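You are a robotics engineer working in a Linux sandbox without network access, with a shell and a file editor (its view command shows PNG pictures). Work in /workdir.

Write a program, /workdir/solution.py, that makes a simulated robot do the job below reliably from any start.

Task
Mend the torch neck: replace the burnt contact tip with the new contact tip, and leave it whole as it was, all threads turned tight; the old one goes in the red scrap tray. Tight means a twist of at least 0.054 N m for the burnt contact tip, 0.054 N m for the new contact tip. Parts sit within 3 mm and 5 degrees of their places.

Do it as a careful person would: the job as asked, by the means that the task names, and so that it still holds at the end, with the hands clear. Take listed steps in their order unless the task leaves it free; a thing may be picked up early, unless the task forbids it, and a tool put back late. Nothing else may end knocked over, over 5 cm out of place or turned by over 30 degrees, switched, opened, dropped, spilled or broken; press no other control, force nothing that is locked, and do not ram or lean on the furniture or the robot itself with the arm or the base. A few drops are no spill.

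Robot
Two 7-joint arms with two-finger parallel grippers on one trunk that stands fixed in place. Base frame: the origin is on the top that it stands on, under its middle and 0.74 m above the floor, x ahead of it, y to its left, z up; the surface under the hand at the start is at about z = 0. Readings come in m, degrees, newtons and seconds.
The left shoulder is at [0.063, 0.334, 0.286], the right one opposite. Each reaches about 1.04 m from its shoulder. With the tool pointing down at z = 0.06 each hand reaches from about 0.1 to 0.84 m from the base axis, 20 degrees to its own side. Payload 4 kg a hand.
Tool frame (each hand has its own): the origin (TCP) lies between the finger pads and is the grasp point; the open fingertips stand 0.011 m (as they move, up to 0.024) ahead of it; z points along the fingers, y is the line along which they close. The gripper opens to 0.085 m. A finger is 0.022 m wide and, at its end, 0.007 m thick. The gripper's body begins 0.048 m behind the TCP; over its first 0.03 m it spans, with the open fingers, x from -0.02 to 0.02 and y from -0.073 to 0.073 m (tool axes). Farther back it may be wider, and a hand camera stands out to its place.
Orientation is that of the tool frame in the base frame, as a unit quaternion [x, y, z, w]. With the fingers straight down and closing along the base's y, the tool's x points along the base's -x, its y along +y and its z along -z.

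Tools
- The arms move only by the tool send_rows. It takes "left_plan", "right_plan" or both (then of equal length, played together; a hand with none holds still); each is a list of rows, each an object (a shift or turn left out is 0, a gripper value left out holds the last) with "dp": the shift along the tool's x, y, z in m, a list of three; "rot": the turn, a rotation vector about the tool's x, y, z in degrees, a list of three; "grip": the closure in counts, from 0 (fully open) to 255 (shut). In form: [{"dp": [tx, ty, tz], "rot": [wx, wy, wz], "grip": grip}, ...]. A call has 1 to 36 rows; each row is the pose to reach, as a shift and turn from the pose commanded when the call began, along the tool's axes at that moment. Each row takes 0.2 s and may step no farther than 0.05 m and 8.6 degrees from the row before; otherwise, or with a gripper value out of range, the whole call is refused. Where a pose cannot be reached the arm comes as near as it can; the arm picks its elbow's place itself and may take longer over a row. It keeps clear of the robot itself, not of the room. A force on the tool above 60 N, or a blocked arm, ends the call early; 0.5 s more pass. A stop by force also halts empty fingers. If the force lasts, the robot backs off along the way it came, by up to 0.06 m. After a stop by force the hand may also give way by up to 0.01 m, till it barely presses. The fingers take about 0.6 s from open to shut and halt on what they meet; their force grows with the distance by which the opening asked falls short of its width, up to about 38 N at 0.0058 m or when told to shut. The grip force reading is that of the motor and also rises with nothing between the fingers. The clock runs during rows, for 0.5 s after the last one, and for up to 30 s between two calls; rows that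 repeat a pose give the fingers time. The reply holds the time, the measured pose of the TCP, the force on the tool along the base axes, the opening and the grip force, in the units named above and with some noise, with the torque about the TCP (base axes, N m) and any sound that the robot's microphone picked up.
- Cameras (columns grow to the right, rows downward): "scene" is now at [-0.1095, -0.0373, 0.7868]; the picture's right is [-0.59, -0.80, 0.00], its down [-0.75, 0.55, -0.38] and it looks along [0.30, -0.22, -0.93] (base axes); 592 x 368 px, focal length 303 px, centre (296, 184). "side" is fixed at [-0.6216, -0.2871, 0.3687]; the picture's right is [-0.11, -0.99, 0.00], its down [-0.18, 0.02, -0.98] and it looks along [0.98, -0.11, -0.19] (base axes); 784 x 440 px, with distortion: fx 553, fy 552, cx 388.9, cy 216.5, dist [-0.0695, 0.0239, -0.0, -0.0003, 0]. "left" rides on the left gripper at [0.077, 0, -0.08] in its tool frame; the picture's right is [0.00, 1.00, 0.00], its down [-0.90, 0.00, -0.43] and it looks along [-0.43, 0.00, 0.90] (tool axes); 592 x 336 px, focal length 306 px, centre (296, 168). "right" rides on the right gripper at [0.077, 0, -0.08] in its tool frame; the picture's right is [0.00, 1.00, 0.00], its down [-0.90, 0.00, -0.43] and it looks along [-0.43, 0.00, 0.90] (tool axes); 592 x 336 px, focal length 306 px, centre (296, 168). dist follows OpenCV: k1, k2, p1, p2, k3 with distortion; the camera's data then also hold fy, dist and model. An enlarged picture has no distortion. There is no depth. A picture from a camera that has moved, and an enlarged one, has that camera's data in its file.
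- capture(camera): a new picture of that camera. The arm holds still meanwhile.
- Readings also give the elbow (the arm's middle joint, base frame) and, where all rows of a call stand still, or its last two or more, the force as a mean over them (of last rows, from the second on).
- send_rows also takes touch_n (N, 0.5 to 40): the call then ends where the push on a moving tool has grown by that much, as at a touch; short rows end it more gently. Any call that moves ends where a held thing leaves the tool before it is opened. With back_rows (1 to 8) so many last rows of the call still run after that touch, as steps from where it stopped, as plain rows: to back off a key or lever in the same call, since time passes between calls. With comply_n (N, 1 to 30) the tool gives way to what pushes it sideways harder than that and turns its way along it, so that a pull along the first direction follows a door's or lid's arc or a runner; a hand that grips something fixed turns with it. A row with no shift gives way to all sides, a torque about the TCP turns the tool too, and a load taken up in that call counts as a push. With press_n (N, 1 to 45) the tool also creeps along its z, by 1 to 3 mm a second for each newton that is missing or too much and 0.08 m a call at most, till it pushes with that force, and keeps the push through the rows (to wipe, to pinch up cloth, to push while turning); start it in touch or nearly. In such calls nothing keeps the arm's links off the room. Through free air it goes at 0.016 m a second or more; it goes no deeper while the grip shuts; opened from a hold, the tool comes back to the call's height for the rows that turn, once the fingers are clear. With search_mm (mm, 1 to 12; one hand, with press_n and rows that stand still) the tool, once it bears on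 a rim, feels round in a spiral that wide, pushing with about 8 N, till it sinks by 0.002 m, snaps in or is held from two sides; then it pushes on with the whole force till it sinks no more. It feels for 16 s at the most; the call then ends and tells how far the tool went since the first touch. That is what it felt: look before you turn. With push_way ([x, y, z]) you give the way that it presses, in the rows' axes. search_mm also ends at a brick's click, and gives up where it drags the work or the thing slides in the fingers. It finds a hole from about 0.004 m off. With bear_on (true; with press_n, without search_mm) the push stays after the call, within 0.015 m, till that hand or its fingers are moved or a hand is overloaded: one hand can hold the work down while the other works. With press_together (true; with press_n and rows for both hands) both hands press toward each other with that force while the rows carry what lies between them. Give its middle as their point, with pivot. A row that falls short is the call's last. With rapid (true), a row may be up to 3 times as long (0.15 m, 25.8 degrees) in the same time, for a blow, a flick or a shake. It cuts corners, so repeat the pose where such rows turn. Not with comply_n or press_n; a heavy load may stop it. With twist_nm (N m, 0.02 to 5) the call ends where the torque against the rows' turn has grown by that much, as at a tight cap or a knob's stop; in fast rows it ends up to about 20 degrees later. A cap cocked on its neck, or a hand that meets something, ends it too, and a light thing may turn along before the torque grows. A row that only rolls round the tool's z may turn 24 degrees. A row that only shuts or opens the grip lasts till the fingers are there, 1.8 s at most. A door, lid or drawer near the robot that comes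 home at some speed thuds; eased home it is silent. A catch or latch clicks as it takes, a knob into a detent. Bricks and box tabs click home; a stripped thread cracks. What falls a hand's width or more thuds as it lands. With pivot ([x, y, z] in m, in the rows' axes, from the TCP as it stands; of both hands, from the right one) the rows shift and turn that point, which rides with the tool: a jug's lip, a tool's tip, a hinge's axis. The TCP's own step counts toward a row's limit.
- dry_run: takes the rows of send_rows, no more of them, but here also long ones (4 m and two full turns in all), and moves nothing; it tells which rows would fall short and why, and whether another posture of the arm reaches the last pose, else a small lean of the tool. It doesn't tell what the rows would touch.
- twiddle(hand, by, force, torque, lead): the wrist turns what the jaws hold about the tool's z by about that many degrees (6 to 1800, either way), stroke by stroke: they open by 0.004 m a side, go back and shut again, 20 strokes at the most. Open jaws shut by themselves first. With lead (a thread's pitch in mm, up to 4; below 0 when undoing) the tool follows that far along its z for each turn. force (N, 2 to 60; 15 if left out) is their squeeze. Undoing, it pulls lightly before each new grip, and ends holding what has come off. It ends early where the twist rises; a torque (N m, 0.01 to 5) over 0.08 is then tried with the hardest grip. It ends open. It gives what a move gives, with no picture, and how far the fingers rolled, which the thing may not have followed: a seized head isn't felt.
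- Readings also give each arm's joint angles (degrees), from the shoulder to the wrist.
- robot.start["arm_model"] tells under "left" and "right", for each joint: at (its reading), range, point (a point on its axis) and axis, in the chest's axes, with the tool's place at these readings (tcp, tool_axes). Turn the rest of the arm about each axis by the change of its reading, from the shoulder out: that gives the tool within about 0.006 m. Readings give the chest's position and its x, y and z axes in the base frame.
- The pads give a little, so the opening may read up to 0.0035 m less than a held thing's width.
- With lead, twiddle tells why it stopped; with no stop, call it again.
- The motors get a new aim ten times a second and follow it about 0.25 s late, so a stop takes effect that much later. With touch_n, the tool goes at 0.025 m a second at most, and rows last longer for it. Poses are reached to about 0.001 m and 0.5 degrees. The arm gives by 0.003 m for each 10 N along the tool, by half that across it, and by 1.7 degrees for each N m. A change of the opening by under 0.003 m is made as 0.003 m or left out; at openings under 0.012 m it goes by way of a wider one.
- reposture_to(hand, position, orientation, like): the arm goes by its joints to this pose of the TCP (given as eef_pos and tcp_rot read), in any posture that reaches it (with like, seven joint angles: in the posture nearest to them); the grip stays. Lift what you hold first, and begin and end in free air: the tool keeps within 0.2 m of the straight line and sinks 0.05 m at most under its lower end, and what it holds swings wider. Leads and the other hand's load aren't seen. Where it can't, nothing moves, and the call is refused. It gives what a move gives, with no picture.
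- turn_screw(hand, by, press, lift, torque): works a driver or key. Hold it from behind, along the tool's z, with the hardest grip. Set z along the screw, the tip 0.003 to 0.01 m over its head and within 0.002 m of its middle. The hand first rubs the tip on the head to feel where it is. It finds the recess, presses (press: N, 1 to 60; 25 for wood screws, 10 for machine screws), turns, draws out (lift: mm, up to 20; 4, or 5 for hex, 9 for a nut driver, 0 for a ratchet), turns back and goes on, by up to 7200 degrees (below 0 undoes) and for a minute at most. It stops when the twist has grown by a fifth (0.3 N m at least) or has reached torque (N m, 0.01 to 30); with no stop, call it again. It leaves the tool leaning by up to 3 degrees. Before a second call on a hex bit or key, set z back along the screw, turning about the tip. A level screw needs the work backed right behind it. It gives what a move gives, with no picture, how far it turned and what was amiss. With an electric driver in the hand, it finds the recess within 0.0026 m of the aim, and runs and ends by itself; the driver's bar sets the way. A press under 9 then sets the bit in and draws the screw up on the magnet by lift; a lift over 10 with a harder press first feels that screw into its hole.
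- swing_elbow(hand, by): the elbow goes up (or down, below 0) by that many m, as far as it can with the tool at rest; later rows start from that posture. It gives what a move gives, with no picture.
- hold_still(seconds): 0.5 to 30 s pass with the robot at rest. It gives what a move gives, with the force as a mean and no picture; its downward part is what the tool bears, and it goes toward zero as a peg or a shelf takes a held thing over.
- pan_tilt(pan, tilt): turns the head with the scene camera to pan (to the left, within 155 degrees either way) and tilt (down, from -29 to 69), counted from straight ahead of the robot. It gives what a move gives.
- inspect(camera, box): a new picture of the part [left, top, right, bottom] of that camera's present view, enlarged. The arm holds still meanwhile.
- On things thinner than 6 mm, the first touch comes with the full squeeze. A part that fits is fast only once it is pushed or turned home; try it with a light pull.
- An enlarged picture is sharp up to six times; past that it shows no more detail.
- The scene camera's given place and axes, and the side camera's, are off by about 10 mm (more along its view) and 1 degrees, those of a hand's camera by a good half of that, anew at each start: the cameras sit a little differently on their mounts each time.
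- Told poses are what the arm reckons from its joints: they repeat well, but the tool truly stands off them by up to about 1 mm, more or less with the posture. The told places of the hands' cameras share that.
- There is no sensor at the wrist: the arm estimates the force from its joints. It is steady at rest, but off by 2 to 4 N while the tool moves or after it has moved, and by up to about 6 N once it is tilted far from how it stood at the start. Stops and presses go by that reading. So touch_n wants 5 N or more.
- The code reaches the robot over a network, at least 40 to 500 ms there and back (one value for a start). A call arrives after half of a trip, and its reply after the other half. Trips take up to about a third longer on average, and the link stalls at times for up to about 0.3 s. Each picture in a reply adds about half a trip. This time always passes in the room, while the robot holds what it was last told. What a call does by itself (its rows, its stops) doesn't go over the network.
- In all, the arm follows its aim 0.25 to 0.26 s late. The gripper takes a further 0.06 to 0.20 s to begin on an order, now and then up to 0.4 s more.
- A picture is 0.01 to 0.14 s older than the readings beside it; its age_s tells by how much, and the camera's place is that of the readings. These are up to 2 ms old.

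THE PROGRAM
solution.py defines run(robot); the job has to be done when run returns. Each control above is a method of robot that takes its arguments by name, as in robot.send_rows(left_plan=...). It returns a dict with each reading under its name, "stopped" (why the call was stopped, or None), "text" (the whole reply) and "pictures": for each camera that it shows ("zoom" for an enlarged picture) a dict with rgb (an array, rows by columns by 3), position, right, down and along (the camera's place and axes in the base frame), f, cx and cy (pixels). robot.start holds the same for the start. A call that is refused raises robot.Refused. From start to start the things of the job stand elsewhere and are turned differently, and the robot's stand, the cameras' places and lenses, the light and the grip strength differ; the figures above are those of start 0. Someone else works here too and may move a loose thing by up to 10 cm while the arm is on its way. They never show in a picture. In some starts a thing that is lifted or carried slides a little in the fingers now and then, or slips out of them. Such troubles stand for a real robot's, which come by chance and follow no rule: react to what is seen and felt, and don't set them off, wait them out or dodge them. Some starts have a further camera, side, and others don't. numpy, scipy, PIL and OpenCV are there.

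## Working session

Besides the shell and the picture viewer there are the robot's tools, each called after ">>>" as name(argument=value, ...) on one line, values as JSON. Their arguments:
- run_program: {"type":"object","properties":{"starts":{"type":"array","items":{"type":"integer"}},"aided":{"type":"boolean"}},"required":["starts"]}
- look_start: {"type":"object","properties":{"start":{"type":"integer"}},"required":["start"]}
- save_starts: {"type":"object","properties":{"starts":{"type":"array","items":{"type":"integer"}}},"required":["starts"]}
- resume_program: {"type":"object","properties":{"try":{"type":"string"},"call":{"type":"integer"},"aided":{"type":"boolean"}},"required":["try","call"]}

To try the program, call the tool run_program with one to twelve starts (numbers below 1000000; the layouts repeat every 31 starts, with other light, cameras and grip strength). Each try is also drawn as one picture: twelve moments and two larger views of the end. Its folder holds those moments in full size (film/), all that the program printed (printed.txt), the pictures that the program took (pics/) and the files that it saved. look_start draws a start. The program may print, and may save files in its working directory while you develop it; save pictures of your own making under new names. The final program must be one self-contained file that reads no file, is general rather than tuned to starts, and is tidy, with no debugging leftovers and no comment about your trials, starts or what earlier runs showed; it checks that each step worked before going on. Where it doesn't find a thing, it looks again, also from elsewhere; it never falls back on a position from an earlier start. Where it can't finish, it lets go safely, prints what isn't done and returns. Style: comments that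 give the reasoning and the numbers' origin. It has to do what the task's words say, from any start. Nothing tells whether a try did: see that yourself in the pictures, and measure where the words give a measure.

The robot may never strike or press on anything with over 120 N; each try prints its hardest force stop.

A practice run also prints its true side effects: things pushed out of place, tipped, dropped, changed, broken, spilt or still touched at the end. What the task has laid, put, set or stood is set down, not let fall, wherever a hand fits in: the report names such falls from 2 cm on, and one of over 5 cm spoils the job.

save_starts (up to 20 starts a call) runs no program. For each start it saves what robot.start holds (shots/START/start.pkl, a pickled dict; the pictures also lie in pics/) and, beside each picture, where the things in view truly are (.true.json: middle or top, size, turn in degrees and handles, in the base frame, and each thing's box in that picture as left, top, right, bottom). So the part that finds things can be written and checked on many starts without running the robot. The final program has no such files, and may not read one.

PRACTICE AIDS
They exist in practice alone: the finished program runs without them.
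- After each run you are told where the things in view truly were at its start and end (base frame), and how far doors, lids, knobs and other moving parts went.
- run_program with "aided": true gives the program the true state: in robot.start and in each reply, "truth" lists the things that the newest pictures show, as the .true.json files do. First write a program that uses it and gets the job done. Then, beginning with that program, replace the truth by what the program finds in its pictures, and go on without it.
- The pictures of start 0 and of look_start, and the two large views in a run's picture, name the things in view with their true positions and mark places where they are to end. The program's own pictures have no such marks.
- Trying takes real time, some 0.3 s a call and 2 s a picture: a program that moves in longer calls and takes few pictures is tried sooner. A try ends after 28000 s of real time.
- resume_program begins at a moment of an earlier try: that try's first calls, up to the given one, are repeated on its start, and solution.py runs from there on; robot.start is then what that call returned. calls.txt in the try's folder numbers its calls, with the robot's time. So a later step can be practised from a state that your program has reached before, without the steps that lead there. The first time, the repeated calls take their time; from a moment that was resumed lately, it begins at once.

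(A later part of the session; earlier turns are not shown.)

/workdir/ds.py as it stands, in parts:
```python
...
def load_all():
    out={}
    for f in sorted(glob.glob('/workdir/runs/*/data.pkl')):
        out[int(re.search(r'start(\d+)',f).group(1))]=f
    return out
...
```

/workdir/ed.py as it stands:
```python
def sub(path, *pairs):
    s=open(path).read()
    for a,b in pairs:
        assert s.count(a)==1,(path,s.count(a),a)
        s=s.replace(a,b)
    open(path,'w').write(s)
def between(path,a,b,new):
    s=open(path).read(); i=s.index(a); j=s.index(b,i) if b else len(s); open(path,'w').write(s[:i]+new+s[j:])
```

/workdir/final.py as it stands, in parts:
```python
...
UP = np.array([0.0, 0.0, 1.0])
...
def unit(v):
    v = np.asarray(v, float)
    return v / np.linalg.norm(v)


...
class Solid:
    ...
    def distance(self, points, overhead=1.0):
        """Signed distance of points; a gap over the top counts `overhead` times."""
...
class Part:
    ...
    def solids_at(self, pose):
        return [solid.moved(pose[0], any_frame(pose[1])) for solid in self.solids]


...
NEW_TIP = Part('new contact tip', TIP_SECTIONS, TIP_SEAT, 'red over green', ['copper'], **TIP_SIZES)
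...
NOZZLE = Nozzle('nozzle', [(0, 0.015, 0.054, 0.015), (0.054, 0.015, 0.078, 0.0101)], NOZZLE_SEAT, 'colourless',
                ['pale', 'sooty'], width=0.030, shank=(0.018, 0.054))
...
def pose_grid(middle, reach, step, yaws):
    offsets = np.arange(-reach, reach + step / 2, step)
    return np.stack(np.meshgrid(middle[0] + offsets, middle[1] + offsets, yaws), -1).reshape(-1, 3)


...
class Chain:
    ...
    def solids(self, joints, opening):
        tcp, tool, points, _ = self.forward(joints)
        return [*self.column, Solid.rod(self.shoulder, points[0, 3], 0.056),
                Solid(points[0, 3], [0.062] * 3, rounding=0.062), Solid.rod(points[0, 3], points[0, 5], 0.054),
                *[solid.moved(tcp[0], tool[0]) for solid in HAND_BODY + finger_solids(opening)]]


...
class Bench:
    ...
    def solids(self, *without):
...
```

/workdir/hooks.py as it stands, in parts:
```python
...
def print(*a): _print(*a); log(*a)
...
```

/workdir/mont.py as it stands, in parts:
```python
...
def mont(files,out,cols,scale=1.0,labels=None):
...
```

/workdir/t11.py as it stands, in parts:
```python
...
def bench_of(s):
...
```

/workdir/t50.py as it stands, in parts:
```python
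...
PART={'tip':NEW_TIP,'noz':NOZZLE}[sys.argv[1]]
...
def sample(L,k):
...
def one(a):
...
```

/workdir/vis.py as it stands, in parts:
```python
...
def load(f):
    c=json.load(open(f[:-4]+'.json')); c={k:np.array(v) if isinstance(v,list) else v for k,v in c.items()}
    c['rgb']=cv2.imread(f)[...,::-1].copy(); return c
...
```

```bash
cd /workdir && sed -n 1860,2142p solution.py
```

```text
    def set_down(self, options):
        """Sets the held part on the bench at the first of these tool poses that the arm can reach."""
        bench, hand, part = self.bench, self.hand, self.hand.part
        approaches = ((tcp + 0.04 * UP, tool, tcp) for tcp, tool in options)
        _, tool, tcp = hand.go_to_one(approaches, f'put down the {part.name}')
        spot = hand.part_pose()[0] * [1, 1, 0]
        if not self.scout.is_bare(spot):
            bench.spots = bench.spots[np.linalg.norm(bench.spots - spot, axis=1) > 0.05]
            raise Setback(f'something lies where the {part.name} was to go')
        self.lower(tcp, tool)

    def resting_poses(self, spot, leans):
        """Tool poses that rest the held part on this spot; the hand leans where the arm needs it to."""
        hand = self.hand
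        leans = [np.eye(3)] + [turn(level(way), lean) for lean in leans for way in range(0, 360, 30)]
        tools = np.array([lean @ pointing_down(yaw) for lean in leans for yaw in range(0, 360, 30)])
        body = np.vstack(hand.skins()[-len(hand.part.solids):]) @ tools.transpose(0, 2, 1)
        tcps = spot - body.mean(1) * [1, 1, 0] - np.outer(body[..., 2].min(1), UP)
        gaps = room(hand.chain, self.bench.solids(), tcps + 0.002 * UP, tools, [hand.hold.opening])
        return hand.ranked(zip(gaps, tcps, tools))[::3]

    def put_aside(self):
        part, spots = self.hand.part, by_distance(self.bench.open_spots(0.04), self.hand.tcp)
        self.set_down(pose for spot in distinct(spots, 0.04) for pose in self.resting_poses(spot, ())[:2])
        self.bench.forget(part)

    def lay_out(self, part, holds):
        """Lays the held part on the open bench so that one of these holds can take it.

        It may be rolled about its axis, and, where the hand has no room otherwise, touch down with one end first."""
        bench, hand = self.bench, self.hand
        solids, body = bench.solids() + [LOW_BENCH], np.vstack([solid.skin(0.004) for solid in part.solids])
        tilts, spins = (grid.ravel() for grid in np.meshgrid([0, 10, 20, 30], range(-48, 49, 4)))
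        variants = Rotation.from_euler('YZ', np.column_stack([-tilts, spins]), degrees=True).as_matrix()

        def options():
            for pose in itertools.islice(staging_poses(hand.chain, bench, part, holds, hand.tcp, self.staged), 60):
                frames = frame(pose[1], UP) @ variants
                middles = pose[0] * [1, 1, 0] - np.outer((frames[:, 2] @ body.T).min(1), UP)
                tcp, tool = hand.hold.at(middles, frames)
                gaps = room(hand.chain, solids, tcp, tool, [hand.hold.opening])
                # In degrees of tilt: 1 mm of room is worth 2, and level jaws and steep fingers count too.
                worth = 2000 * gaps - tilts - 40 * np.abs(tool[:, 2, 1]) - 10 * tool[:, 2, 2]
                i = np.argmax(np.where(gaps > 0.006, worth, -np.inf))
                if gaps[i] > 0.006:
                    self.staged.append(pose)
                    yield tcp[i], tool[i]
        self.set_down(options())
        bench.forget(part)

    def nozzle_spots(self):
        """Where the nozzle can stand: near the torch and not behind the leaflet, but 11 cm (the hand's half width
        with its camera) from all that the hand has yet to do there."""
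        bench, goal = self.bench, NEW_TIP.standing(self.bench.clamp, TIP_LOOSE)
        busy = [goal[0], bench.parts.get(NEW_TIP, goal)[0]]
        staging = staging_poses(self.hand.chain, bench, NEW_TIP, self.neck_holds(NEW_TIP, goal), busy[-1])
        for middle, axis in itertools.islice(staging, 1):
            busy += [middle, middle + 0.05 * axis]
        spots = bench.open_spots(0.035, NOZZLE)
        worth = -np.linalg.norm(spots[:, :2] - bench.clamp[:2], axis=1) - 0.3 * hidden(spots, goal[0], bench.board())
        for point in busy:
            worth += 3 * np.minimum(np.linalg.norm(spots[:, :2] - point[:2], axis=1), 0.11)
        return distinct(spots[np.argsort(-worth)], 0.025)

    # ---- the threads

    def turn_tip(self, part, way, most, **how):
        """Turns a tip in the neck (way 1 tightens, -1 undoes) till the robot tells why it stopped, or by `most`
        degrees, and returns what it told. Each call spans little, or it would swing the camera all round."""
        hand, hold = self.hand, top_hold(part)
        point = np.append(self.bench.clamp[:2], self.bench.parts[part][0][2] + hold.tcp[2])
        hand.set_opening(hold.opening)
        tool, span = hand.begin_turn(point + 0.045 * UP, point, 0.022, -way * np.array([150, 120, 90, 60]), part)
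        if hand.feel(point, 8) > 0.003:
            raise Setback(f'the jaws met something on their way to the {part.name}')
        for turned in range(0, most, abs(span)):
            if turned:
                hand.slide(np.append(point[:2], hand.tcp[2]), tool)
            hand.note(self.robot.twiddle(hand=hand.side, by=-int(span), lead=way * PITCH_MM, **how))
            if 'stopped' in hand.told:
                break
        return hand.told

    def unscrew(self, part):
        """The thread is 5 mm long, or 1200 degrees, and a burnt tip wants the hardest squeeze to come loose.
        A light pull shows whether it is free."""
        hand = self.hand
        self.turn_tip(part, -1, 1350, force=40)
        if not hand.grasp(part, top_hold(part)):
            self.bench.forget(part)
            raise Setback(f'missed the {part.name}')
        if hand.feel(hand.tcp + 0.012 * UP, 8) > 0.003:
            hand.release()
            raise Setback(f"the {part.name} didn't come off")
        hand.slide(hand.tcp + 0.013 * UP, step=0.005)

    def upright_at(self, middle):
        """The tool's pose that stands the held part upright there, with the hand turned as it now is."""
        hand = self.hand
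        return hand.hold.at(middle, frame(UP, (hand.tool @ hand.hold.tool.T)[:, 0]))

    def insert(self):
        """Stands the new tip in the neck's bore, where its pilot has 1.2 mm of play. On the rim it is 3 mm higher."""
        hand, scout = self.hand, self.scout
        goal = NEW_TIP.standing(self.bench.clamp, TIP_LOOSE)[0]
        self.bring_to_neck(NEW_TIP, (goal, UP), 0.03)
        for height in (0.018, 0.008):
            scout.measure_hold()
            if angle_between(hand.part_pose()[1], UP) > 8:
                raise Setback('the new tip has swung round in the fingers')
            tcp, tool = self.upright_at(goal + (scout.neck_offset() if height < 0.01 else 0))
            hand.slide(tcp + height * UP, tool, step=0.003)
        hand.feel(tcp - 0.003 * UP, 5)
        # Heights repeat to about 0.7 mm; more than half the rim's 3 mm means that it still stands on the rim.
        if hand.tcp[2] > tcp[2] + 0.0007:
            hand.feel_in()
        if hand.tcp[2] > tcp[2] + 0.0017:
            hand.slide(tcp + 0.02 * UP)
            raise Setback("the new tip didn't find the bore")
        hand.release()
        hand.slide(hand.tcp + 0.04 * UP)

    # ---- the steps

    def get_ready(self):
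        """The new tip and the tray are found before anything is taken apart."""
        self.find(NEW_TIP)
        if self.bench.tray is None:
            self.scout.locate_tray()

    def take_off_nozzle(self):
        bench, hand = self.bench, self.hand
        if hand.part is None and not bench.over_neck(self.find(NOZZLE)):
            return
        spots = self.nozzle_spots()
        if hand.part is None:
            self.take_upright(NOZZLE)
            self.drawn_with[NOZZLE] = hand.tool
            # It leaves its seat at about 8 N. It must then clear the tip even if it has slid by 2 cm.
            hand.slide(hand.tcp + 0.012 * UP, step=0.004)
            hand.slide(hand.tcp + (TIP_SEAT + OLD_TIP.length - NOZZLE_SEAT + 0.016) * UP)
        self.set_down(option for least in (0.012, 0.006) for spot in spots for option in hand.ranked(
            best_turns(hand.chain, bench.solids(), hand.hold, NOZZLE.standing(spot)), least)[:3:2])
        self.stood_with[NOZZLE], bench.parts[NOZZLE] = hand.tool, NOZZLE.standing(bench.parts[NOZZLE][0])
        self.scout.look_again(NOZZLE)

    def scrap_old_tip(self):
        bench, hand, scout = self.bench, self.hand, self.scout
        if hand.part is None:
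            pose = self.find(OLD_TIP)
            self.neck_bare = not bench.over_neck(pose)
            try:
                # Even one that fell into the tray is taken up and laid down properly, if the fingers have room.
                (self.pick_up if self.neck_bare else self.unscrew)(OLD_TIP)
            except NoWay:
                if bench.tray is not None and bench.in_tray(pose[0]):
                    return
                raise
            self.neck_bare = True
        if bench.tray is None:
            scout.locate_tray()
        expected = bench.tray
        options = self.resting_poses(np.append(expected[:2], TRAY_FLOOR), (12, 24, 36, 48))
        _, tool, tcp = hand.go_to_one(((tcp + 0.06 * UP, tool, tcp) for tcp, tool in options), 'the scrap tray')
        seen = find_tray([hand.overview()])
        if seen is None:
            scout.locate_tray(expected)
        else:
            bench.tray = seen
        if seen is None or np.linalg.norm(seen[:2] - expected[:2]) > 0.015:
            raise Setback("the scrap tray isn't where it was")
        self.lower(tcp + (seen - expected) * [1, 1, 0], tool)
        if not scout.tray_holds(OLD_TIP):
            bench.forget(OLD_TIP)
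            raise Setback("the burnt tip doesn't show in the tray")

    def fit_new_tip(self):
        bench, hand, scout = self.bench, self.hand, self.scout
        if hand.part is None:
            scout.locate(NEW_TIP)
        if hand.part or not bench.over_neck(bench.parts[NEW_TIP]):
            self.insert()
            self.loose_rise = scout.rise_on_neck(NEW_TIP, bench.parts[NEW_TIP])
            if self.loose_rise is None:
                raise Setback("the new tip doesn't stand in the neck")
        # 0.1 N m is nearly twice what counts as tight, and a little short of where the pads slip.
        text = self.turn_tip(NEW_TIP, 1, 1500, force=20, torque=0.1)
        hand.withdraw(0.045, NEW_TIP)
        rise = scout.rise_on_neck(NEW_TIP, bench.parts[NEW_TIP])
        if rise is None or 'rose to the torque' not in text:
            raise Setback("the new tip didn't come tight")
        # Seen from above, a height may be 3 mm off, but alike in both looks. So having sunk counts as well.
        thread = TIP_LOOSE - TIP_SEAT
        if rise > thread / 2 and (self.loose_rise or thread) - rise < thread / 2:
            self.unscrew(NEW_TIP)
            raise Setback('the new tip jammed above its seat')

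    def refit_nozzle(self):
        bench, hand = self.bench, self.hand
        seat = NOZZLE.standing(bench.clamp, NOZZLE_SEAT)
        if hand.part or not bench.over_neck(self.find(NOZZLE)):
            self.bring_to_neck(NOZZLE, seat, TIP_SEAT + NEW_TIP.length - NOZZLE_SEAT + 0.028)
            tcp, tool = self.upright_at(seat[0])
            hand.slide(tcp + 0.09 * UP, tool, step=0.005)
            if hand.feel(tcp, 8) > 0.025:
                # It has caught on the tip's collar or on the diffuser.
                hand.feel_in()
                if hand.feel(np.append(hand.tcp[:2], tcp[2]), 8) > 0.025:
                    hand.slide(tcp + 0.1 * UP)
                    self.put_aside()    # to take it with a fresh grip
                    raise Setback("the nozzle didn't go over the diffuser")
            if hand.hold.slant > 20:
                hand.release()
                hand.withdraw(0.075, NOZZLE)
        if hand.part is None:
            self.take_upright(NOZZLE)
        # The push fit snaps home at about 15 N.
        hand.slide(hand.tcp - 0.03 * UP, step=0.0015, touch_n=25)
        snapped = 'snap' in hand.told
        hand.release()
        hand.withdraw(0.075, NOZZLE)
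        rise = self.scout.rise_on_neck(NOZZLE, bench.parts[NOZZLE])
        # It may be 3 mm off its seat. Its snap vouches for it where the measure is in doubt.
        if rise is None or rise > (0.0035 if snapped else 0.002):
            raise Setback("the nozzle isn't home")

    # ---- seeing it through

    def back_off(self):
        """After a setback, empty jaws let go of whatever they have shut on, and the hand gets some room."""
        hand = self.hand
        if hand is None:
            return
        hand.rest()
        if hand.part is None and hand.width < 0.04:
            hand.set_opening(max(hand.width + 0.008, 0.026))
        if clearance([BENCH] + self.bench.solids(), hand.skins(), hand.tcp[None], hand.tool[None], 0.02)[0] < 0.01:
            hand.withdraw(0.045)

    def attempt(self, step, tries=6):
        """Whether a step worked in the end. Any fault counts as a setback, be it a refused call or a fit whose
        algebra fails on a useless picture, so that the robot is never left in the middle of a move."""
        for again in range(tries):
            try:
                if again:
                    self.back_off()
                step()
                return True
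            except Exception as trouble:
                print('Setback:', trouble)
        return False

    def stand_clear(self):
        """Sets down what the hand may still hold, and lifts it clear of the work."""
        hand = self.hand
        if hand.part:
            self.put_aside()
        hand.go(np.append(hand.tcp[:2], max(hand.tcp[2], 0.27)), hand.tool)     # fingertips 10 cm over the nozzle

    def do(self):
        steps = [(self.scout.survey, 'find the torch'),
                 (self.scout.calibrate, 'measure the torch'),
                 (self.get_ready, 'find the new tip and the scrap tray'),
                 (self.take_off_nozzle, 'take off the nozzle'),
                 (self.scrap_old_tip, 'put the burnt tip in the scrap tray'),
                 (self.fit_new_tip, 'screw the new tip in tight'),
                 (self.refit_nozzle, 'put the nozzle back on')]
        undone = []
        for i, (step, name) in enumerate(steps):
            if self.attempt(step):
                continue
            undone.append(name)
            # A burnt tip that is out, but not in the tray, doesn't keep the torch from being put together.
            if not (step == self.scrap_old_tip and self.neck_bare and self.attempt(self.stand_clear, 3)):
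                undone += [name for _, name in steps[i + 1:]]
                break
        if self.hand:
            self.attempt(self.stand_clear, 3)
        print('Not done: ' + '; '.join(undone) if undone else 'The torch neck is mended.')


def run(robot):
    Job(robot).do()
```

```bash
cd /workdir && cat t49.py; echo ------; cat t50.py; echo -----; cat runs/063_start214/printed.txt | tail -20; tail -60 runs/063_start214/calls.txt | cut -c1-150; cat mk.sh; cat hooks.py | head -80
```

```text
from t11 import *
import json,time
LAY={s%31:s for s in load_all()}; K,b=bench_of(LAY[214%31])
print(b.clamp,b.holder,b.leaflet)
b.parts={NOZZLE:NOZZLE.standing(np.array([.011,-.154,0]))}
pic=json.load(open('runs/063_start214/pics/194_zoom.json')); pic['rgb']=cv2.imread('runs/063_start214/pics/194_zoom.png')[...,::-1]
v=View(pic,None); pose=recognise(v,NEW_TIP,v.on_level(v.size/2,.007),b); print(pose,bearing(pose[1]))
pose=(np.array([.031,-.057,pose[0][2]]),pose[1])
S=[BENCH]+b.solids(NEW_TIP)
t=time.time(); G=free_grips(K,S,NEW_TIP,pose); print(len(G),time.time()-t)
for w,tcp,tool,h in G: print(round(w,4),tcp,'lean',round(angle_between(-tool[:,2],UP)),'slant',round(h.slant),h.width,h.opening,K.easy_posture(S,tcp[None],tool[None]) is not None)
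------
from fake import *
from multiprocessing import Pool
LAY={s%31:s for s in load_all()}
PART={'tip':NEW_TIP,'noz':NOZZLE}[sys.argv[1]]
def named(b,K):
    out={'pole':POLE[:1],'arm':b.robot[5:7]+K.column}
    for n,shape,pose in (('clamp',CLAMP,b.clamp),('leaf',LEAFLET,b.leaflet),('holder',HOLDER,b.holder),('tray',TRAY,b.tray)):
        if pose is not None: out[n]=[q.placed(pose) for q in shape]
    return out
def sample(L,k):
    s=LAY[L]; K,b=bench_of(s); rng=np.random.default_rng(L*1000+k); N=named(b,K)
    N['pole']=[Solid.rod([0,0,0],[0,0,.09],.05)]; N['tray']=[Solid.spanning(-.06,.06,-.045,.045,-.01,.026).placed(b.tray)]
    S=sum(N.values(),[])
    while True:
        c=(tips[s][0]+rng.random()*(b.clamp-tips[s][0]) if PART is NEW_TIP else b.clamp+rng.normal(0,.03,3))*[1,1,0]
        if min(q.distance(c+.003*UP) for q in S)<.012+PART.width/2: continue
        # roll from c along an arc until something is met
        h=rng.uniform(0,360); way=rng.choice([-1,1]); length=rng.exponential(.06 if PART is NEW_TIP else .12); bend=rng.normal(0,600 if PART is NEW_TIP else 100)
        def gap(c,h):
            pose=PART.lying(c,h); P=np.vstack([q.skin(.003) for q in PART.solids_at(pose)]); return {n:min(q.distance(P).min() for q in Q) for n,Q in N.items()},pose
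        g,pose=gap(c,h)
        if min(g.values())<0: continue
        for _ in range(int(length/.002)):
            c2,h2=c+.002*way*level(h+90),h+bend*.002
            g2,p2=gap(c2,h2)
            if min(g2.values())<0: break
            c,h,g,pose=c2,h2,g2,p2
        if b.bears(c): return s,pose,g
def one(a):
    L,k=a; s,pose,g=sample(L,k); near=[n for n in sorted(g,key=g.get) if g[n]<.012]
    if not near: return (L,k,'open',True,'')
    out=io.StringIO(); ok=[]
    def prepare(job,true):
        b=job.bench; b.parts.pop(OLD_TIP); true[PART]=pose
        if PART is NEW_TIP:
            b.parts[NEW_TIP]=tips[s]; spots=job.nozzle_spots(); b.parts.pop(NEW_TIP)
            b.parts[NOZZLE]=true[NOZZLE]=NOZZLE.standing([p for p in spots if np.linalg.norm(p-pose[0])>.045][0])
        else: b.parts.pop(NOZZLE); b.parts[NEW_TIP]=NEW_TIP.standing(b.clamp,TIP_SEAT)
        job.hand.go(b.clamp*[1,1,0]+.25*UP,pointing_down(bearing(b.clamp-job.hand.chain.shoulder)+90))
        def step(): b.forget(PART); job.pick_up(PART); ok.append(1)
        return [step]
    with cl_.redirect_stdout(out): simulate(s,prepare=prepare)
    return (L,k,'+'.join(near),bool(ok),out.getvalue()[:150],pose)
if __name__=='__main__':
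    jobs=[(L,k) for k in range(int(sys.argv[2])) for L in range(31)] if sys.argv[2].isdigit() else [r[:2] for r in pickle.load(open(f'mc_{sys.argv[1]}.pkl','rb')) if not r[3]]
    with Pool(2) as p: R=p.map(one,jobs,chunksize=2)
    if sys.argv[2].isdigit(): pickle.dump(R,open(f'mc_{sys.argv[1]}.pkl','wb'))
    import collections as co
    C=co.Counter(r[2] for r in R); F=co.Counter(r[2] for r in R if not r[3])
    print(len(R),'fail',sum(F.values()),{k:f'{F[k]}/{v}' for k,v in C.most_common()})
    print([(r[0],r[1],r[2]) for r in R if not r[3]][:40])
-----
Setback: the new contact tip slipped out of the fingers
Setback: found no way to grip the new contact tip
Setback: found no way to grip the new contact tip
Setback: found no way to grip the new contact tip
Setback: found no way to grip the new contact tip
Setback: found no way to grip the new contact tip
Not done: screw the new tip in tight; put the nozzle back on
158 363.9 s reposture_to
159 365.9 s reposture_to
160 367.1 s hold_still
161 367.3 s inspect
162 369.7 s hold_still
163 371.0 s send_rows
164 372.4 s reposture_to
165 373.6 s reposture_to
166 374.5 s reposture_to
167 375.7 s hold_still
168 375.9 s capture
169 378.0 s reposture_to
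170 381.1 s reposture_to
171 383.4 s reposture_to
172 384.6 s hold_still
173 384.8 s capture
174 386.2 s hold_still
175 386.6 s inspect
176 389.4 s reposture_to
177 392.9 s reposture_to
178 395.1 s reposture_to
179 396.3 s hold_still
180 396.4 s inspect
181 398.9 s hold_still
182 400.1 s reposture_to
183 401.1 s reposture_to
184 402.0 s reposture_to
185 403.2 s hold_still
186 403.4 s capture
187 405.4 s reposture_to
188 409.1 s reposture_to
189 410.8 s reposture_to
190 412.0 s hold_still
191 412.2 s capture
192 413.6 s hold_still
193 413.8 s inspect
194 416.2 s reposture_to
195 420.5 s reposture_to
196 422.4 s reposture_to
197 423.6 s hold_still
198 423.8 s inspect
199 426.2 s hold_still
200 427.5 s reposture_to
201 428.5 s reposture_to
202 429.5 s reposture_to
203 430.6 s hold_still
204 430.8 s capture
205 434.0 s reposture_to
206 436.4 s reposture_to
207 438.3 s reposture_to
208 439.5 s hold_still
209 439.7 s capture
210 441.1 s hold_still
211 441.3 s inspect
212 444.5 s reposture_to
213 448.9 s reposture_to
214 450.1 s reposture_to
215 451.3 s hold_still
216 451.5 s inspect
217 454.9 s reposture_to
cat src/*.py > final.py; if [ "$1" = final ]; then cp final.py solution.py; else cat final.py hooks.py $1 > solution.py; fi; python3 -c "import solution"


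# ======================= dev hooks
import re, time as _time, traceback as _tb, pickle as _pk
np.set_printoptions(precision=4, suppress=True, linewidth=220)
_log = open('log.txt', 'w'); _print = print
def log(*a): _print(*a, file=_log, flush=True)
def print(*a): _print(*a); log(*a)
def to_course(tcp, tool):
    hinge = np.cross(-UP, tool[:, 2])
    lean = hinge / (np.linalg.norm(hinge) + 1e-12) * np.arccos(np.clip(-tool[2, 2], -1, 1))
    return np.array([*tcp, *lean[:2], np.radians(bearing(Rotation.from_rotvec(-lean).apply(tool[:, 0])))])
class _Spy:
    def __init__(s, robot):
        s.robot, s.start, s.Refused, s.truth, s.n, s.t = robot, robot.start, robot.Refused, {}, 0, 0; s.refused = 0
        s.truth.update({t['name']: t for t in robot.start.get('truth', [])})
    def __getattr__(s, name):
        def call(**kw):
            try: r = getattr(s.robot, name)(**kw)
            except s.Refused as e: log('  REFUSED', name, str(e)[:100], np.round(kw.get('position', 0), 3), np.round(kw.get('like', 0))); s.refused += 1; raise
            s.n += 1; s.t = r.get('time_s', s.t)
            s.truth.update({t['name']: t for t in r.get('truth', [])})
            extra = [l.replace("(left hand): the force on the tool changed by as much as was asked; the commanded pose now lies on the row's line, as far along as the tool got", 'TOUCH')
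                     for l in r['text'].split('\n') if not l.startswith(('left_', 'right_', 'chest', 'head', 'time_s', 'left joints allow', 'right joints allow'))]
            opts = {k: v for k, v in kw.items() if not k.endswith('_plan') and k not in ('hand', 'lead', 'push_way')}
            if name in ('send_rows', 'twiddle', 'swing_elbow', 'reposture_to'):
                R = Rotation.from_quat(r['left_tcp_rot']).as_matrix(); c = to_course(np.array(r['left_eef_pos']), R)
                log(f"  [{s.n}] {s.t:.0f}s {name[:5]}", len(kw.get('left_plan', [])), opts if opts and name != 'reposture_to' else '', c[:3], np.degrees(c[3:]).round(1), 'w', r['left_gripper_width'], 'F', r['left_ft_force'], 'q', np.round(r['left_joint angles']).astype(int), *extra)
                odd = [e for e in extra if not any(k in e for k in ('TOUCH', 'fingers rolled', 'strokes', 'heard: pop', 'heard: snap', 'come off', 'rose to'))]
                if odd: print(f'![{s.n}]', *[o[:140] for o in odd])
            elif name == 'dry_run':
                if 'every row' not in r['text']: log(f"  [{s.n}] dry", re.sub(r'row [\d, ]+', '', ' '.join(extra))[:260])
            elif name in ('capture', 'inspect'): log(f"  [{s.n}] {name}", kw['camera'])
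            elif extra: log(f'  [{s.n}] {name}', *extra)
            return r
        return call
_TRUE = {'new contact tip': 'new contact tip', 'burnt contact tip': 'burnt contact tip', 'nozzle': 'torch nozzle'}
def _wrap(cls, name):
    f = getattr(cls, name)
    def g(self, *a, **k):
        t0 = _time.process_time()
        if name != 'go': log('>', name, *[x.name for x in a if isinstance(x, Part)])
        try: r = f(self, *a, **k)
        except Setback: raise
        except Exception: print('FAULT', _tb.format_exc()[-500:]); raise
        if name == 'turn_tip': _notes.append('turn ' + r.split('stopped:')[-1].strip()[:22] if 'stopped' in r else 'turn NOSTOP')
        if name == 'rise_on_neck': _notes.append(f'rise {a[0].name[:3]} {r if r is None else round(r * 1e3, 1)}')
        if name == 'neck_offset': _notes.append(f'neck {(r * 1e3).round(1)}')
        if name == 'lay_out': _notes.append('laid')
        if name == 'calibrate': log('   bench', *[(k, getattr(self.bench, k)) for k in ('clamp', 'leaflet', 'holder', 'tray')], len(self.bench.spots))
        if name == 'calibrate' and _spy.truth:
            T, b = _spy.truth, self.bench
            if 'leaflet' in T:
                L = T['leaflet']; true = np.array([*(np.array(L['centre']) - .0965 * level(L['yaw'] + 90))[:2], L['yaw']])
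                _notes.append('leaf None' if b.leaflet is None else f'leaf {((b.leaflet - true)[:2] * 1e3).round()} {(b.leaflet[2] - true[2] + 180) % 360 - 180:.1f}')
            if 'scrap' in T: _notes.append('tray None' if b.tray is None else f"tray {((b.tray[:2] - T['scrap']['top'][:2]) * 1e3).round()}")
            _notes.append('holder None' if b.holder is None else f'holder {((b.holder[:2] - place(np.array([.16, .02, 0]), [*T["torch nozzle"]["centre"][:2], T["torch nozzle"]["yaw"]])[:2]) * 1e3).round()}')
        if _time.process_time() - t0 > 1.5 and name in ('go', 'look_at', 'nozzle_spots', 'pick_up') or r is False or name in ('rise_on_neck', 'neck_offset', 'is_bare'):
            log('<', name, round(_time.process_time() - t0, 1), r if isinstance(r, (bool, float, np.bool_, np.ndarray)) else '')
        return r
    setattr(cls, name, g)
_notes = []
for _c in (Job, Scout):
    for _n in [n for n in vars(_c) if callable(getattr(_c, n)) and n not in ('__init__', 'arm_solids', 'scene_view', 'candidates', 'look_round', 'close_up', 'find', 'neck_holds', 'attempt', 'do', 'resting_poses')]: _wrap(_c, _n)
_wrap(Hand, 'go'); _wrap(Hand, 'look_at')
_fit_part = fit_part
def fit_part(views, part, pose, shift, lean, *a):
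    r = _fit_part(views, part, pose, shift, lean, *a)
    if lean != 10:
        T = _spy.truth.get(_TRUE.get(part.name), {})
        log('   fit', part.name[:6], len(views), r[0][0], 'tilt', round(angle_between(r[0][1], UP), 1), 'to', round(bearing(r[0][1])), 'sup', round(r[1], 2), 'moved', ((r[0][0] - pose[0]) * 1e3).round(1), 'TRUE', T.get('centre'), T.get('tilt'))
    return r
_calibrate = fit_camera_and_clamp
def fit_camera_and_clamp(*a):
    r = _calibrate(*a); log('   cal', r[0][:3] * 1e3, np.degrees(r[0][3:]), r[1], r[2]); return r
_views = []
_view = Hand.view
def _v(self, picture, calibrated):
    v = _view(self, picture, calibrated)
    _views.append(dict(n=_spy.n, picture={k: (cv2.imencode('.png', x)[1] if k == 'rgb' else x) for k, x in picture.items()}, tcp=self.tcp, width=self.width, error=self.camera_error, tint=self.tint, truth=dict(_spy.truth)))
```

```bash
cd /workdir && export OMP_NUM_THREADS=1 OPENBLAS_NUM_THREADS=1; cat fake.py; cat t11.py | head -40; timeout 200 python3 - <<'E'
import sys,time
sys.argv=['t50.py','tip','1']
import t50
for L in range(8):
    t=time.time(); s,pose,g=t50.sample(L,0); t1=time.time()-t
    r=t50.one((L,0)); print(L,round(t1,1),round(time.time()-t,1),r[2:5],flush=True)
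E
```

```text
from t11 import *
import io,contextlib as cl_
class Fake:
    class Refused(Exception): pass
    def __init__(s,start,K):
        s.start,s.K=start,K; s.q=np.radians(start['left_joint angles']); s.w=.085; s.job=None; s.legs=0; s.dist=0
        s.tcp,s.tool=(x[0] for x in K.forward(s.q)[:2])
    def reply(s,stopped=None,text=''):
        return {'stopped':stopped,'text':text,'left_eef_pos':list(s.tcp),'left_tcp_rot':list(Rotation.from_matrix(s.tool).as_quat()),'left_joint angles':list(np.degrees(s.q)),'left_gripper_width':s.w}
    def hold_still(s,seconds): return s.reply()
    def reposture_to(s,hand,position,orientation,like):
        s.dist+=np.abs(np.radians(like)-s.q).max(); s.legs+=1
        s.q=np.radians(like); s.tcp=np.array(position); s.tool=Rotation.from_quat(orientation).as_matrix(); return s.reply()
    def ends(s,plan):
        return np.array([s.tcp+s.tool@r.get('dp',[0,0,0]) for r in plan]),np.array([s.tool@Rotation.from_rotvec(r.get('rot',[0,0,0]),degrees=True).as_matrix() for r in plan])
    def dry_run(s,left_plan):
        q,sl=s.K.posture(*s.ends(left_plan),s.q[2]); return {'text':'every row is in reach' if sl.min()>0 else 'no'}
    def send_rows(s,left_plan,**o):
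        assert len(left_plan)<=36
        if 'grip' in left_plan[-1]:
            g=left_plan[-1]['grip']; s.w=.085*(1-g/255) if g<255 else s.next_w; return s.reply()
        P,R=s.ends(left_plan); s.tcp,s.tool=P[-1],R[-1]; st=None; h=s.job.hand
        if 'touch_n' in o and h.part:
            h.tcp,h.tool=s.tcp,s.tool; pose=h.part_pose(); low=min(x.skin(.003)[:,2].min() for x in h.part.solids_at(pose))
            fl=s.job.bench.floor_at(pose[0][None]*[1,1,0])[0] if not s.job.bench.over_neck(pose) else {NOZZLE:NOZZLE_SEAT}.get(h.part,TIP_LOOSE)
            if low<fl: s.tcp=s.tcp+(fl-low)*UP; st='touch'
        q,sl=s.K.posture(s.tcp[None],s.tool[None],s.q[2])
        if sl[0]<0: print('   !! slide out of reach',np.degrees(q[0]).round())
        s.q=q[0]; return s.reply(st)
    def twiddle(s,hand,by,lead,**o):
        s.tool=s.tool@turn(UP,by); q,sl=s.K.posture(s.tcp[None],s.tool[None],s.q[2]); s.q=q[0]; s.spans.append(by)
        return s.reply(None,'fingers rolled: 100 stopped: come off its thread rose to the torque')
def simulate(s,tip=None,seed=0,verbose=False,prepare=None):
    rng=np.random.default_rng(seed); K,b=bench_of(s); st=pickle.load(open(f'shots/{s%31}/start.pkl','rb'))
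    robot=Fake(st,K); robot.spans=[]; job=Job(robot); robot.job=job; sc=job.scout; job.bench=sc.bench=b; sc.hand=hand=Hand(robot,'left',b); notes=[]
    true={NEW_TIP:tip or tips[s],NOZZLE:NOZZLE.standing(b.clamp,NOZZLE_SEAT),OLD_TIP:OLD_TIP.standing(b.clamp,TIP_SEAT)}
    b.parts[NOZZLE]=true[NOZZLE]; b.parts[OLD_TIP]=true[OLD_TIP]
    class V: 
        def __init__(v): v.position=hand.tcp+hand.tool@CAMERA_PLACE
    def locate(part):
        b.forget(part)
        if not b.over_neck(true[part]): hand.look_at(true[part][0]*[1,1,0],.22)
        b.parts[part]=true[part]; b.sightings[part]=[V()]
    sc.locate=locate; sc.look_again=lambda p:None; sc.measure_hold=lambda:None; sc.is_bare=lambda p:True; sc.neck_offset=lambda *a:np.zeros(3)
    sc.tray_holds=lambda p:(hand.look_at(b.tray*[1,1,0],.22),True)[1]
    sc.check_tray=lambda *a:b.tray
    hand.overview=lambda **k:None; globals()['find_tray']=lambda v:b.tray; Job.scrap_old_tip.__globals__['find_tray']=lambda v:b.tray
    def rise(part,last): b.parts[part]=part.standing(b.clamp,part.seat); return 0.
    sc.rise_on_neck=rise
    g=hand.grasp
    def grasp(part,hold):
        robot.next_w=hold.width; notes.append(f'{part.name[:3]}{hold.slant:.0f}'); return g(part,hold)
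    hand.grasp=grasp
    r=hand.release
    def release():
        part,pose=hand.part,hand.part_pose(); r()
        if not b.over_neck(pose) and not (part is NOZZLE and upright(pose)):
            if part is NEW_TIP: notes.append(f'@{pose[0][0]:.2f},{pose[0][1]:.2f},h{bearing(pose[1]):.0f},t{angle_between(pose[1],UP)-98:.0f}')
            pose=part.lying(pose[0]+rng.normal(0,.004,3),bearing(pose[1])+rng.normal(0,6),b.floor_at)
        elif part is NOZZLE and not b.over_neck(pose): notes.append(f'@{pose[0][0]:.2f},{pose[0][1]:.2f}')
        true[part]=pose
    hand.release=release
    fails=[0]; go=hand.go
    def go2(*a):
        ok=go(*a); fails[0]+=not ok; return ok
    hand.go=go2
    t=time.time(); out=io.StringIO(); done=0
    with cl_.redirect_stdout(sys.stdout if verbose else out):
        if prepare: steps=prepare(job,true)
        else: steps=(lambda:notes.append(hand.begin_turn(*[b.clamp*[1,1,0]+.29*UP+.03*level(bearing(K.shoulder-b.clamp))]*2,.085,(130,-130,90,-90,60,-60))[1]),job.get_ready,job.take_off_nozzle,job.scrap_old_tip,job.fit_new_tip,job.refit_nozzle,job.stand_clear)
        for step in steps:
            if not job.attempt(step,3): break
            done+=1
    print(s%31,'OK ' if done==len(steps) else f'FAIL{done}',f'{time.time()-t:.0f}s gofail {fails[0]} legs {robot.legs} {np.degrees(robot.dist)/20:.0f}s',robot.spans,*notes,out.getvalue().replace('\n','|').replace('Setback:','')[:300],flush=True)
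if __name__=='__main__':
    S=sorted(load_all(),key=lambda s:s%31)
    for s in S:
        if len(sys.argv)<2 or str(s%31) in sys.argv[1:] or sys.argv[1]==['even','odd'][s%31%2]: simulate(s)
from t3 import *
tips=pickle.load(open('tips.pkl','rb')); cal=pickle.load(open('cal.pkl','rb'))
def bench_of(s):
    d=get(s); th=d['truth']; st=pickle.load(open(f'shots/{s%31}/start.pkl','rb')); KL,KR=Chain(st,'left'),Chain(st,'right')
    T=th['torch nozzle']; b=Bench(); b.clamp=cl=np.array([*T['centre'][:2],T['yaw']]); b.holder=np.array([*(place(np.array([.16,.02,0]),cl)[:2]),cl[2]+90])
    right=KR.solids(np.radians([-90,8,0,97,0,75,0]),.085); b.robot=POLE+HEAD+right; b.tray=np.array([*th['scrap']['top'][:2],th['scrap']['yaw']])
    if 'leaflet' in th:
        L=th['leaflet']; b.leaflet=np.array([*(np.array(L['centre'])-.0965*level(L['yaw']+90))[:2],L['yaw']])
    b.wall_off(KL.solids(np.radians(st['left_joint angles']),.085))
    tint=bench_tint(d['log'][0]['cam']); b.overviews=[View(d['log'][0]['cam'],tint)]+hviews(d,(2,4,6),cal[s][:6])
    b.map_spots(KL.column+KR.column); return KL,b
def plan_img(b,K,extra=(),pts=()):
    g=pose_grid([.1,-.15],.45,.003,[0.]); n=int(np.sqrt(len(g))); im=np.full((n,n,3),40,np.uint8)
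    for z,c in((.3,(90,90,120)),(.1,(130,130,160)),(.003,(200,200,200))):
        im[(np.min([q.distance(g+z*UP) for q in b.solids()+K.column],0)<0).reshape(n,n)]=c
    px=lambda P:tuple(np.int32((np.array(P[:2])-g[0,:2])/.003))
    for p in b.spots: cv2.circle(im,px(p),0,(160,110,40),-1)
    for a,e,c in extra: cv2.line(im,px(a),px(e),c,1); cv2.circle(im,px(a),3,c,-1)
    return np.ascontiguousarray(im[::-1])
if __name__=='__main__':
  ims=[]; S=sorted(load_all())
  for s in S:
    t=time.time(); K,b=bench_of(s); goal=NEW_TIP.standing(b.clamp,TIP_LOOSE)
    H=[h for h in slanted_holds(NEW_TIP) if best_turns(K,b.solids(),h,goal)[0][0]>.012]
    st=list(itertools.islice(staging_poses(K,b,NEW_TIP,H[:4],tips[s][0]),3000))
    print(s,s%31,len(b.spots),[round(h.slant) for h in H],len(st),[(p[0][:2],round(bearing(p[1])),round(g*1e3)) for p,g in st[:1]],round(time.time()-t,1),flush=True)
    ims.append(plan_img(b,K,[(tips[s][0],tips[s][0]+.04*tips[s][1],(255,0,0))]+[(p[0],p[0]+.08*p[1],(0,255,0)) for p,g in st[:1]]))
  mont(ims,'v/a.png',6,0.85,[str(s) for s in S])
0 0.1 5.2 ('clamp', True, '0 OK  5s gofail 0 legs 10 23s [] new90 \n')
1 0.1 0.3 ('open', True, '')
2 0.2 5.0 ('clamp', True, '2 OK  5s gofail 0 legs 12 32s [] new121 \n')
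```

```bash
cd /workdir && export OMP_NUM_THREADS=1 OPENBLAS_NUM_THREADS=1; python3 - <<'E'
from ed import sub
sub('t50.py',("c=(tips[s][0]+rng.random()*(b.clamp-tips[s][0]) if PART is NEW_TIP else b.clamp+rng.normal(0,.03,3))*[1,1,0]","c=(tips[s][0]+rng.random()*(b.clamp-tips[s][0])+rng.normal(0,.03,3) if PART is NEW_TIP else b.clamp+rng.normal(0,.05,3))*[1,1,0]"))
E
time timeout 560 python3 t50.py tip 8
```

```text
multiprocessing.pool.RemoteTraceback: 
"""
Traceback (most recent call last):
  File "/workdir/t50.py", line 30, in one
    L,k=a; s,pose,g=sample(L,k); near=[n for n in sorted(g,key=g.get) if g[n]<.012]
                    ~~~~~~^^^^^
  File "/workdir/t50.py", line 11, in sample
    s=LAY[L]; K,b=bench_of(s); rng=np.random.default_rng(L*1000+k); N=named(b,K)
      ~~~^^^
KeyError: 26
"""

The above exception was the direct cause of the following exception:

Traceback (most recent call last):
  File "/workdir/t50.py", line 46, in <module>
    with Pool(2) as p: R=p.map(one,jobs,chunksize=2)
                         ~~~~~^^^^^^^^^^^^^^^^^^^^^^
KeyError: 26

real	6m31.103s
user	12m42.184s
sys	0m5.468s
```

```bash
cd /workdir && export OMP_NUM_THREADS=1 OPENBLAS_NUM_THREADS=1; sed -i 's/for L in range(31)\]/for L in sorted(LAY)]/' t50.py; time timeout 575 python3 t50.py tip 8
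```

```text
240 fail 21 {'open': '0/94', 'clamp': '3/77', 'holder': '0/23', 'pole': '6/16', 'leaf': '5/10', 'arm': '2/8', 'holder+arm': '1/3', 'arm+clamp': '2/3', 'arm+holder': '1/2', 'clamp+leaf': '0/1', 'clamp+arm': '0/1', 'pole+clamp': '1/1', 'tray': '0/1'}
[(21, 0, 'arm'), (14, 1, 'pole'), (16, 1, 'clamp'), (18, 1, 'pole'), (20, 1, 'arm+holder'), (29, 1, 'holder+arm'), (9, 2, 'clamp'), (14, 2, 'leaf'), (16, 2, 'clamp'), (29, 2, 'arm'), (14, 3, 'leaf'), (18, 3, 'pole'), (15, 4, 'leaf'), (23, 4, 'pole'), (20, 5, 'arm+clamp'), (27, 5, 'pole+clamp'), (15, 6, 'leaf'), (24, 6, 'leaf'), (15, 7, 'pole'), (27, 7, 'pole'), (29, 7, 'arm+clamp')]
real	6m26.401s
user	12m33.513s
sys	0m4.775s
```

```bash
cd /workdir && export OMP_NUM_THREADS=1 OPENBLAS_NUM_THREADS=1; cat > t51.py <<'E'
from t11 import *
LAY={s%31:s for s in load_all()}
R=[r for r in pickle.load(open(f'mc_{sys.argv[1]}.pkl','rb')) if not r[3]]
PART={'tip':NEW_TIP,'noz':NOZZLE}[sys.argv[1]]
ims=[];lab=[]
for L,k,near,ok,txt,pose in R:
    K,b=bench_of(LAY[L]); g=pose_grid(pose[0],.15,.0015,[0.]); n=int(np.sqrt(len(g))); im=np.full((n,n,3),40,np.uint8)
    for z,c in((.3,(70,70,110)),(.2,(90,90,130)),(.1,(130,130,160)),(.03,(170,170,170)),(.003,(220,220,220))):
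        im[(np.min([q.distance(g+z*UP) for q in b.solids()+K.column],0)<0).reshape(n,n)]=c
    im[(np.min([q.distance(g+pose[0][2]*UP) for q in PART.solids_at(pose)],0)<0).reshape(n,n)]=(255,120,0)
    px=lambda P:tuple(np.int32((np.array(P[:2])-g[0,:2])/.0015))
    cv2.line(im,px(pose[0]+.1*unit((K.shoulder-pose[0])*[1,1,0])),px(K.shoulder),(0,255,0),1)
    ims.append(np.ascontiguousarray(im[::-1])); lab.append(f'{L},{k} {near}')
    print(L,k,near,pose[0].round(3),txt.split('[]')[-1][:60].strip())
mont(ims,'o.png',6,1,lab)
E
python3 t51.py tip
```

```text
21 0 arm [ 0.082 -0.27   0.008] found no way to grip the new contact tip| found no way to
14 1 pole [ 0.043 -0.058  0.008] found no way to grip the new contact tip| found no way to
16 1 clamp [-0.027 -0.203  0.008] found no way to grip the new contact tip| found no way to
18 1 pole [0.017 0.061 0.008] found no way to grip the new contact tip| found no way to
20 1 arm+holder [ 0.108 -0.278  0.008] found no way to grip the new contact tip| found no way to
29 1 holder+arm [ 0.104 -0.275  0.008] found no way to grip the new contact tip| found no way to
9 2 clamp [ 0.065 -0.244  0.008] found no way to grip the new contact tip| found no way to
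14 2 leaf [ 0.058 -0.071  0.008] found no way to grip the new contact tip| found no way to
16 2 clamp [ 0.008 -0.257  0.008] found no way to grip the new contact tip| found no way to
29 2 arm [ 0.107 -0.374  0.008] found no way to grip the new contact tip| found no way to
14 3 leaf [ 0.051 -0.085  0.008] found no way to grip the new contact tip| found no way to
18 3 pole [0.043 0.055 0.008] found no way to grip the new contact tip| found no way to
15 4 leaf [ 0.083 -0.059  0.008] found no way to grip the new contact tip| found no way to
23 4 pole [-0.012 -0.058  0.008] found no way to grip the new contact tip| found no way to
20 5 arm+clamp [ 0.057 -0.267  0.008] found no way to grip the new contact tip| found no way to
27 5 pole+clamp [ 0.064 -0.018  0.008] found no way to grip the new contact tip| found no way to
15 6 leaf [ 0.065 -0.063  0.008] found no way to grip the new contact tip| found no way to
24 6 leaf [-0.127 -0.096  0.008] found no way to grip the new contact tip| found no way to
15 7 pole [ 0.061 -0.026  0.008] found no way to grip the new contact tip| found no way to
27 7 pole [ 0.037 -0.062  0.008] found no way to grip the new contact tip| found no way to
29 7 arm+clamp [ 0.028 -0.277  0.008] found no way to grip the new contact tip| found no way to
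```

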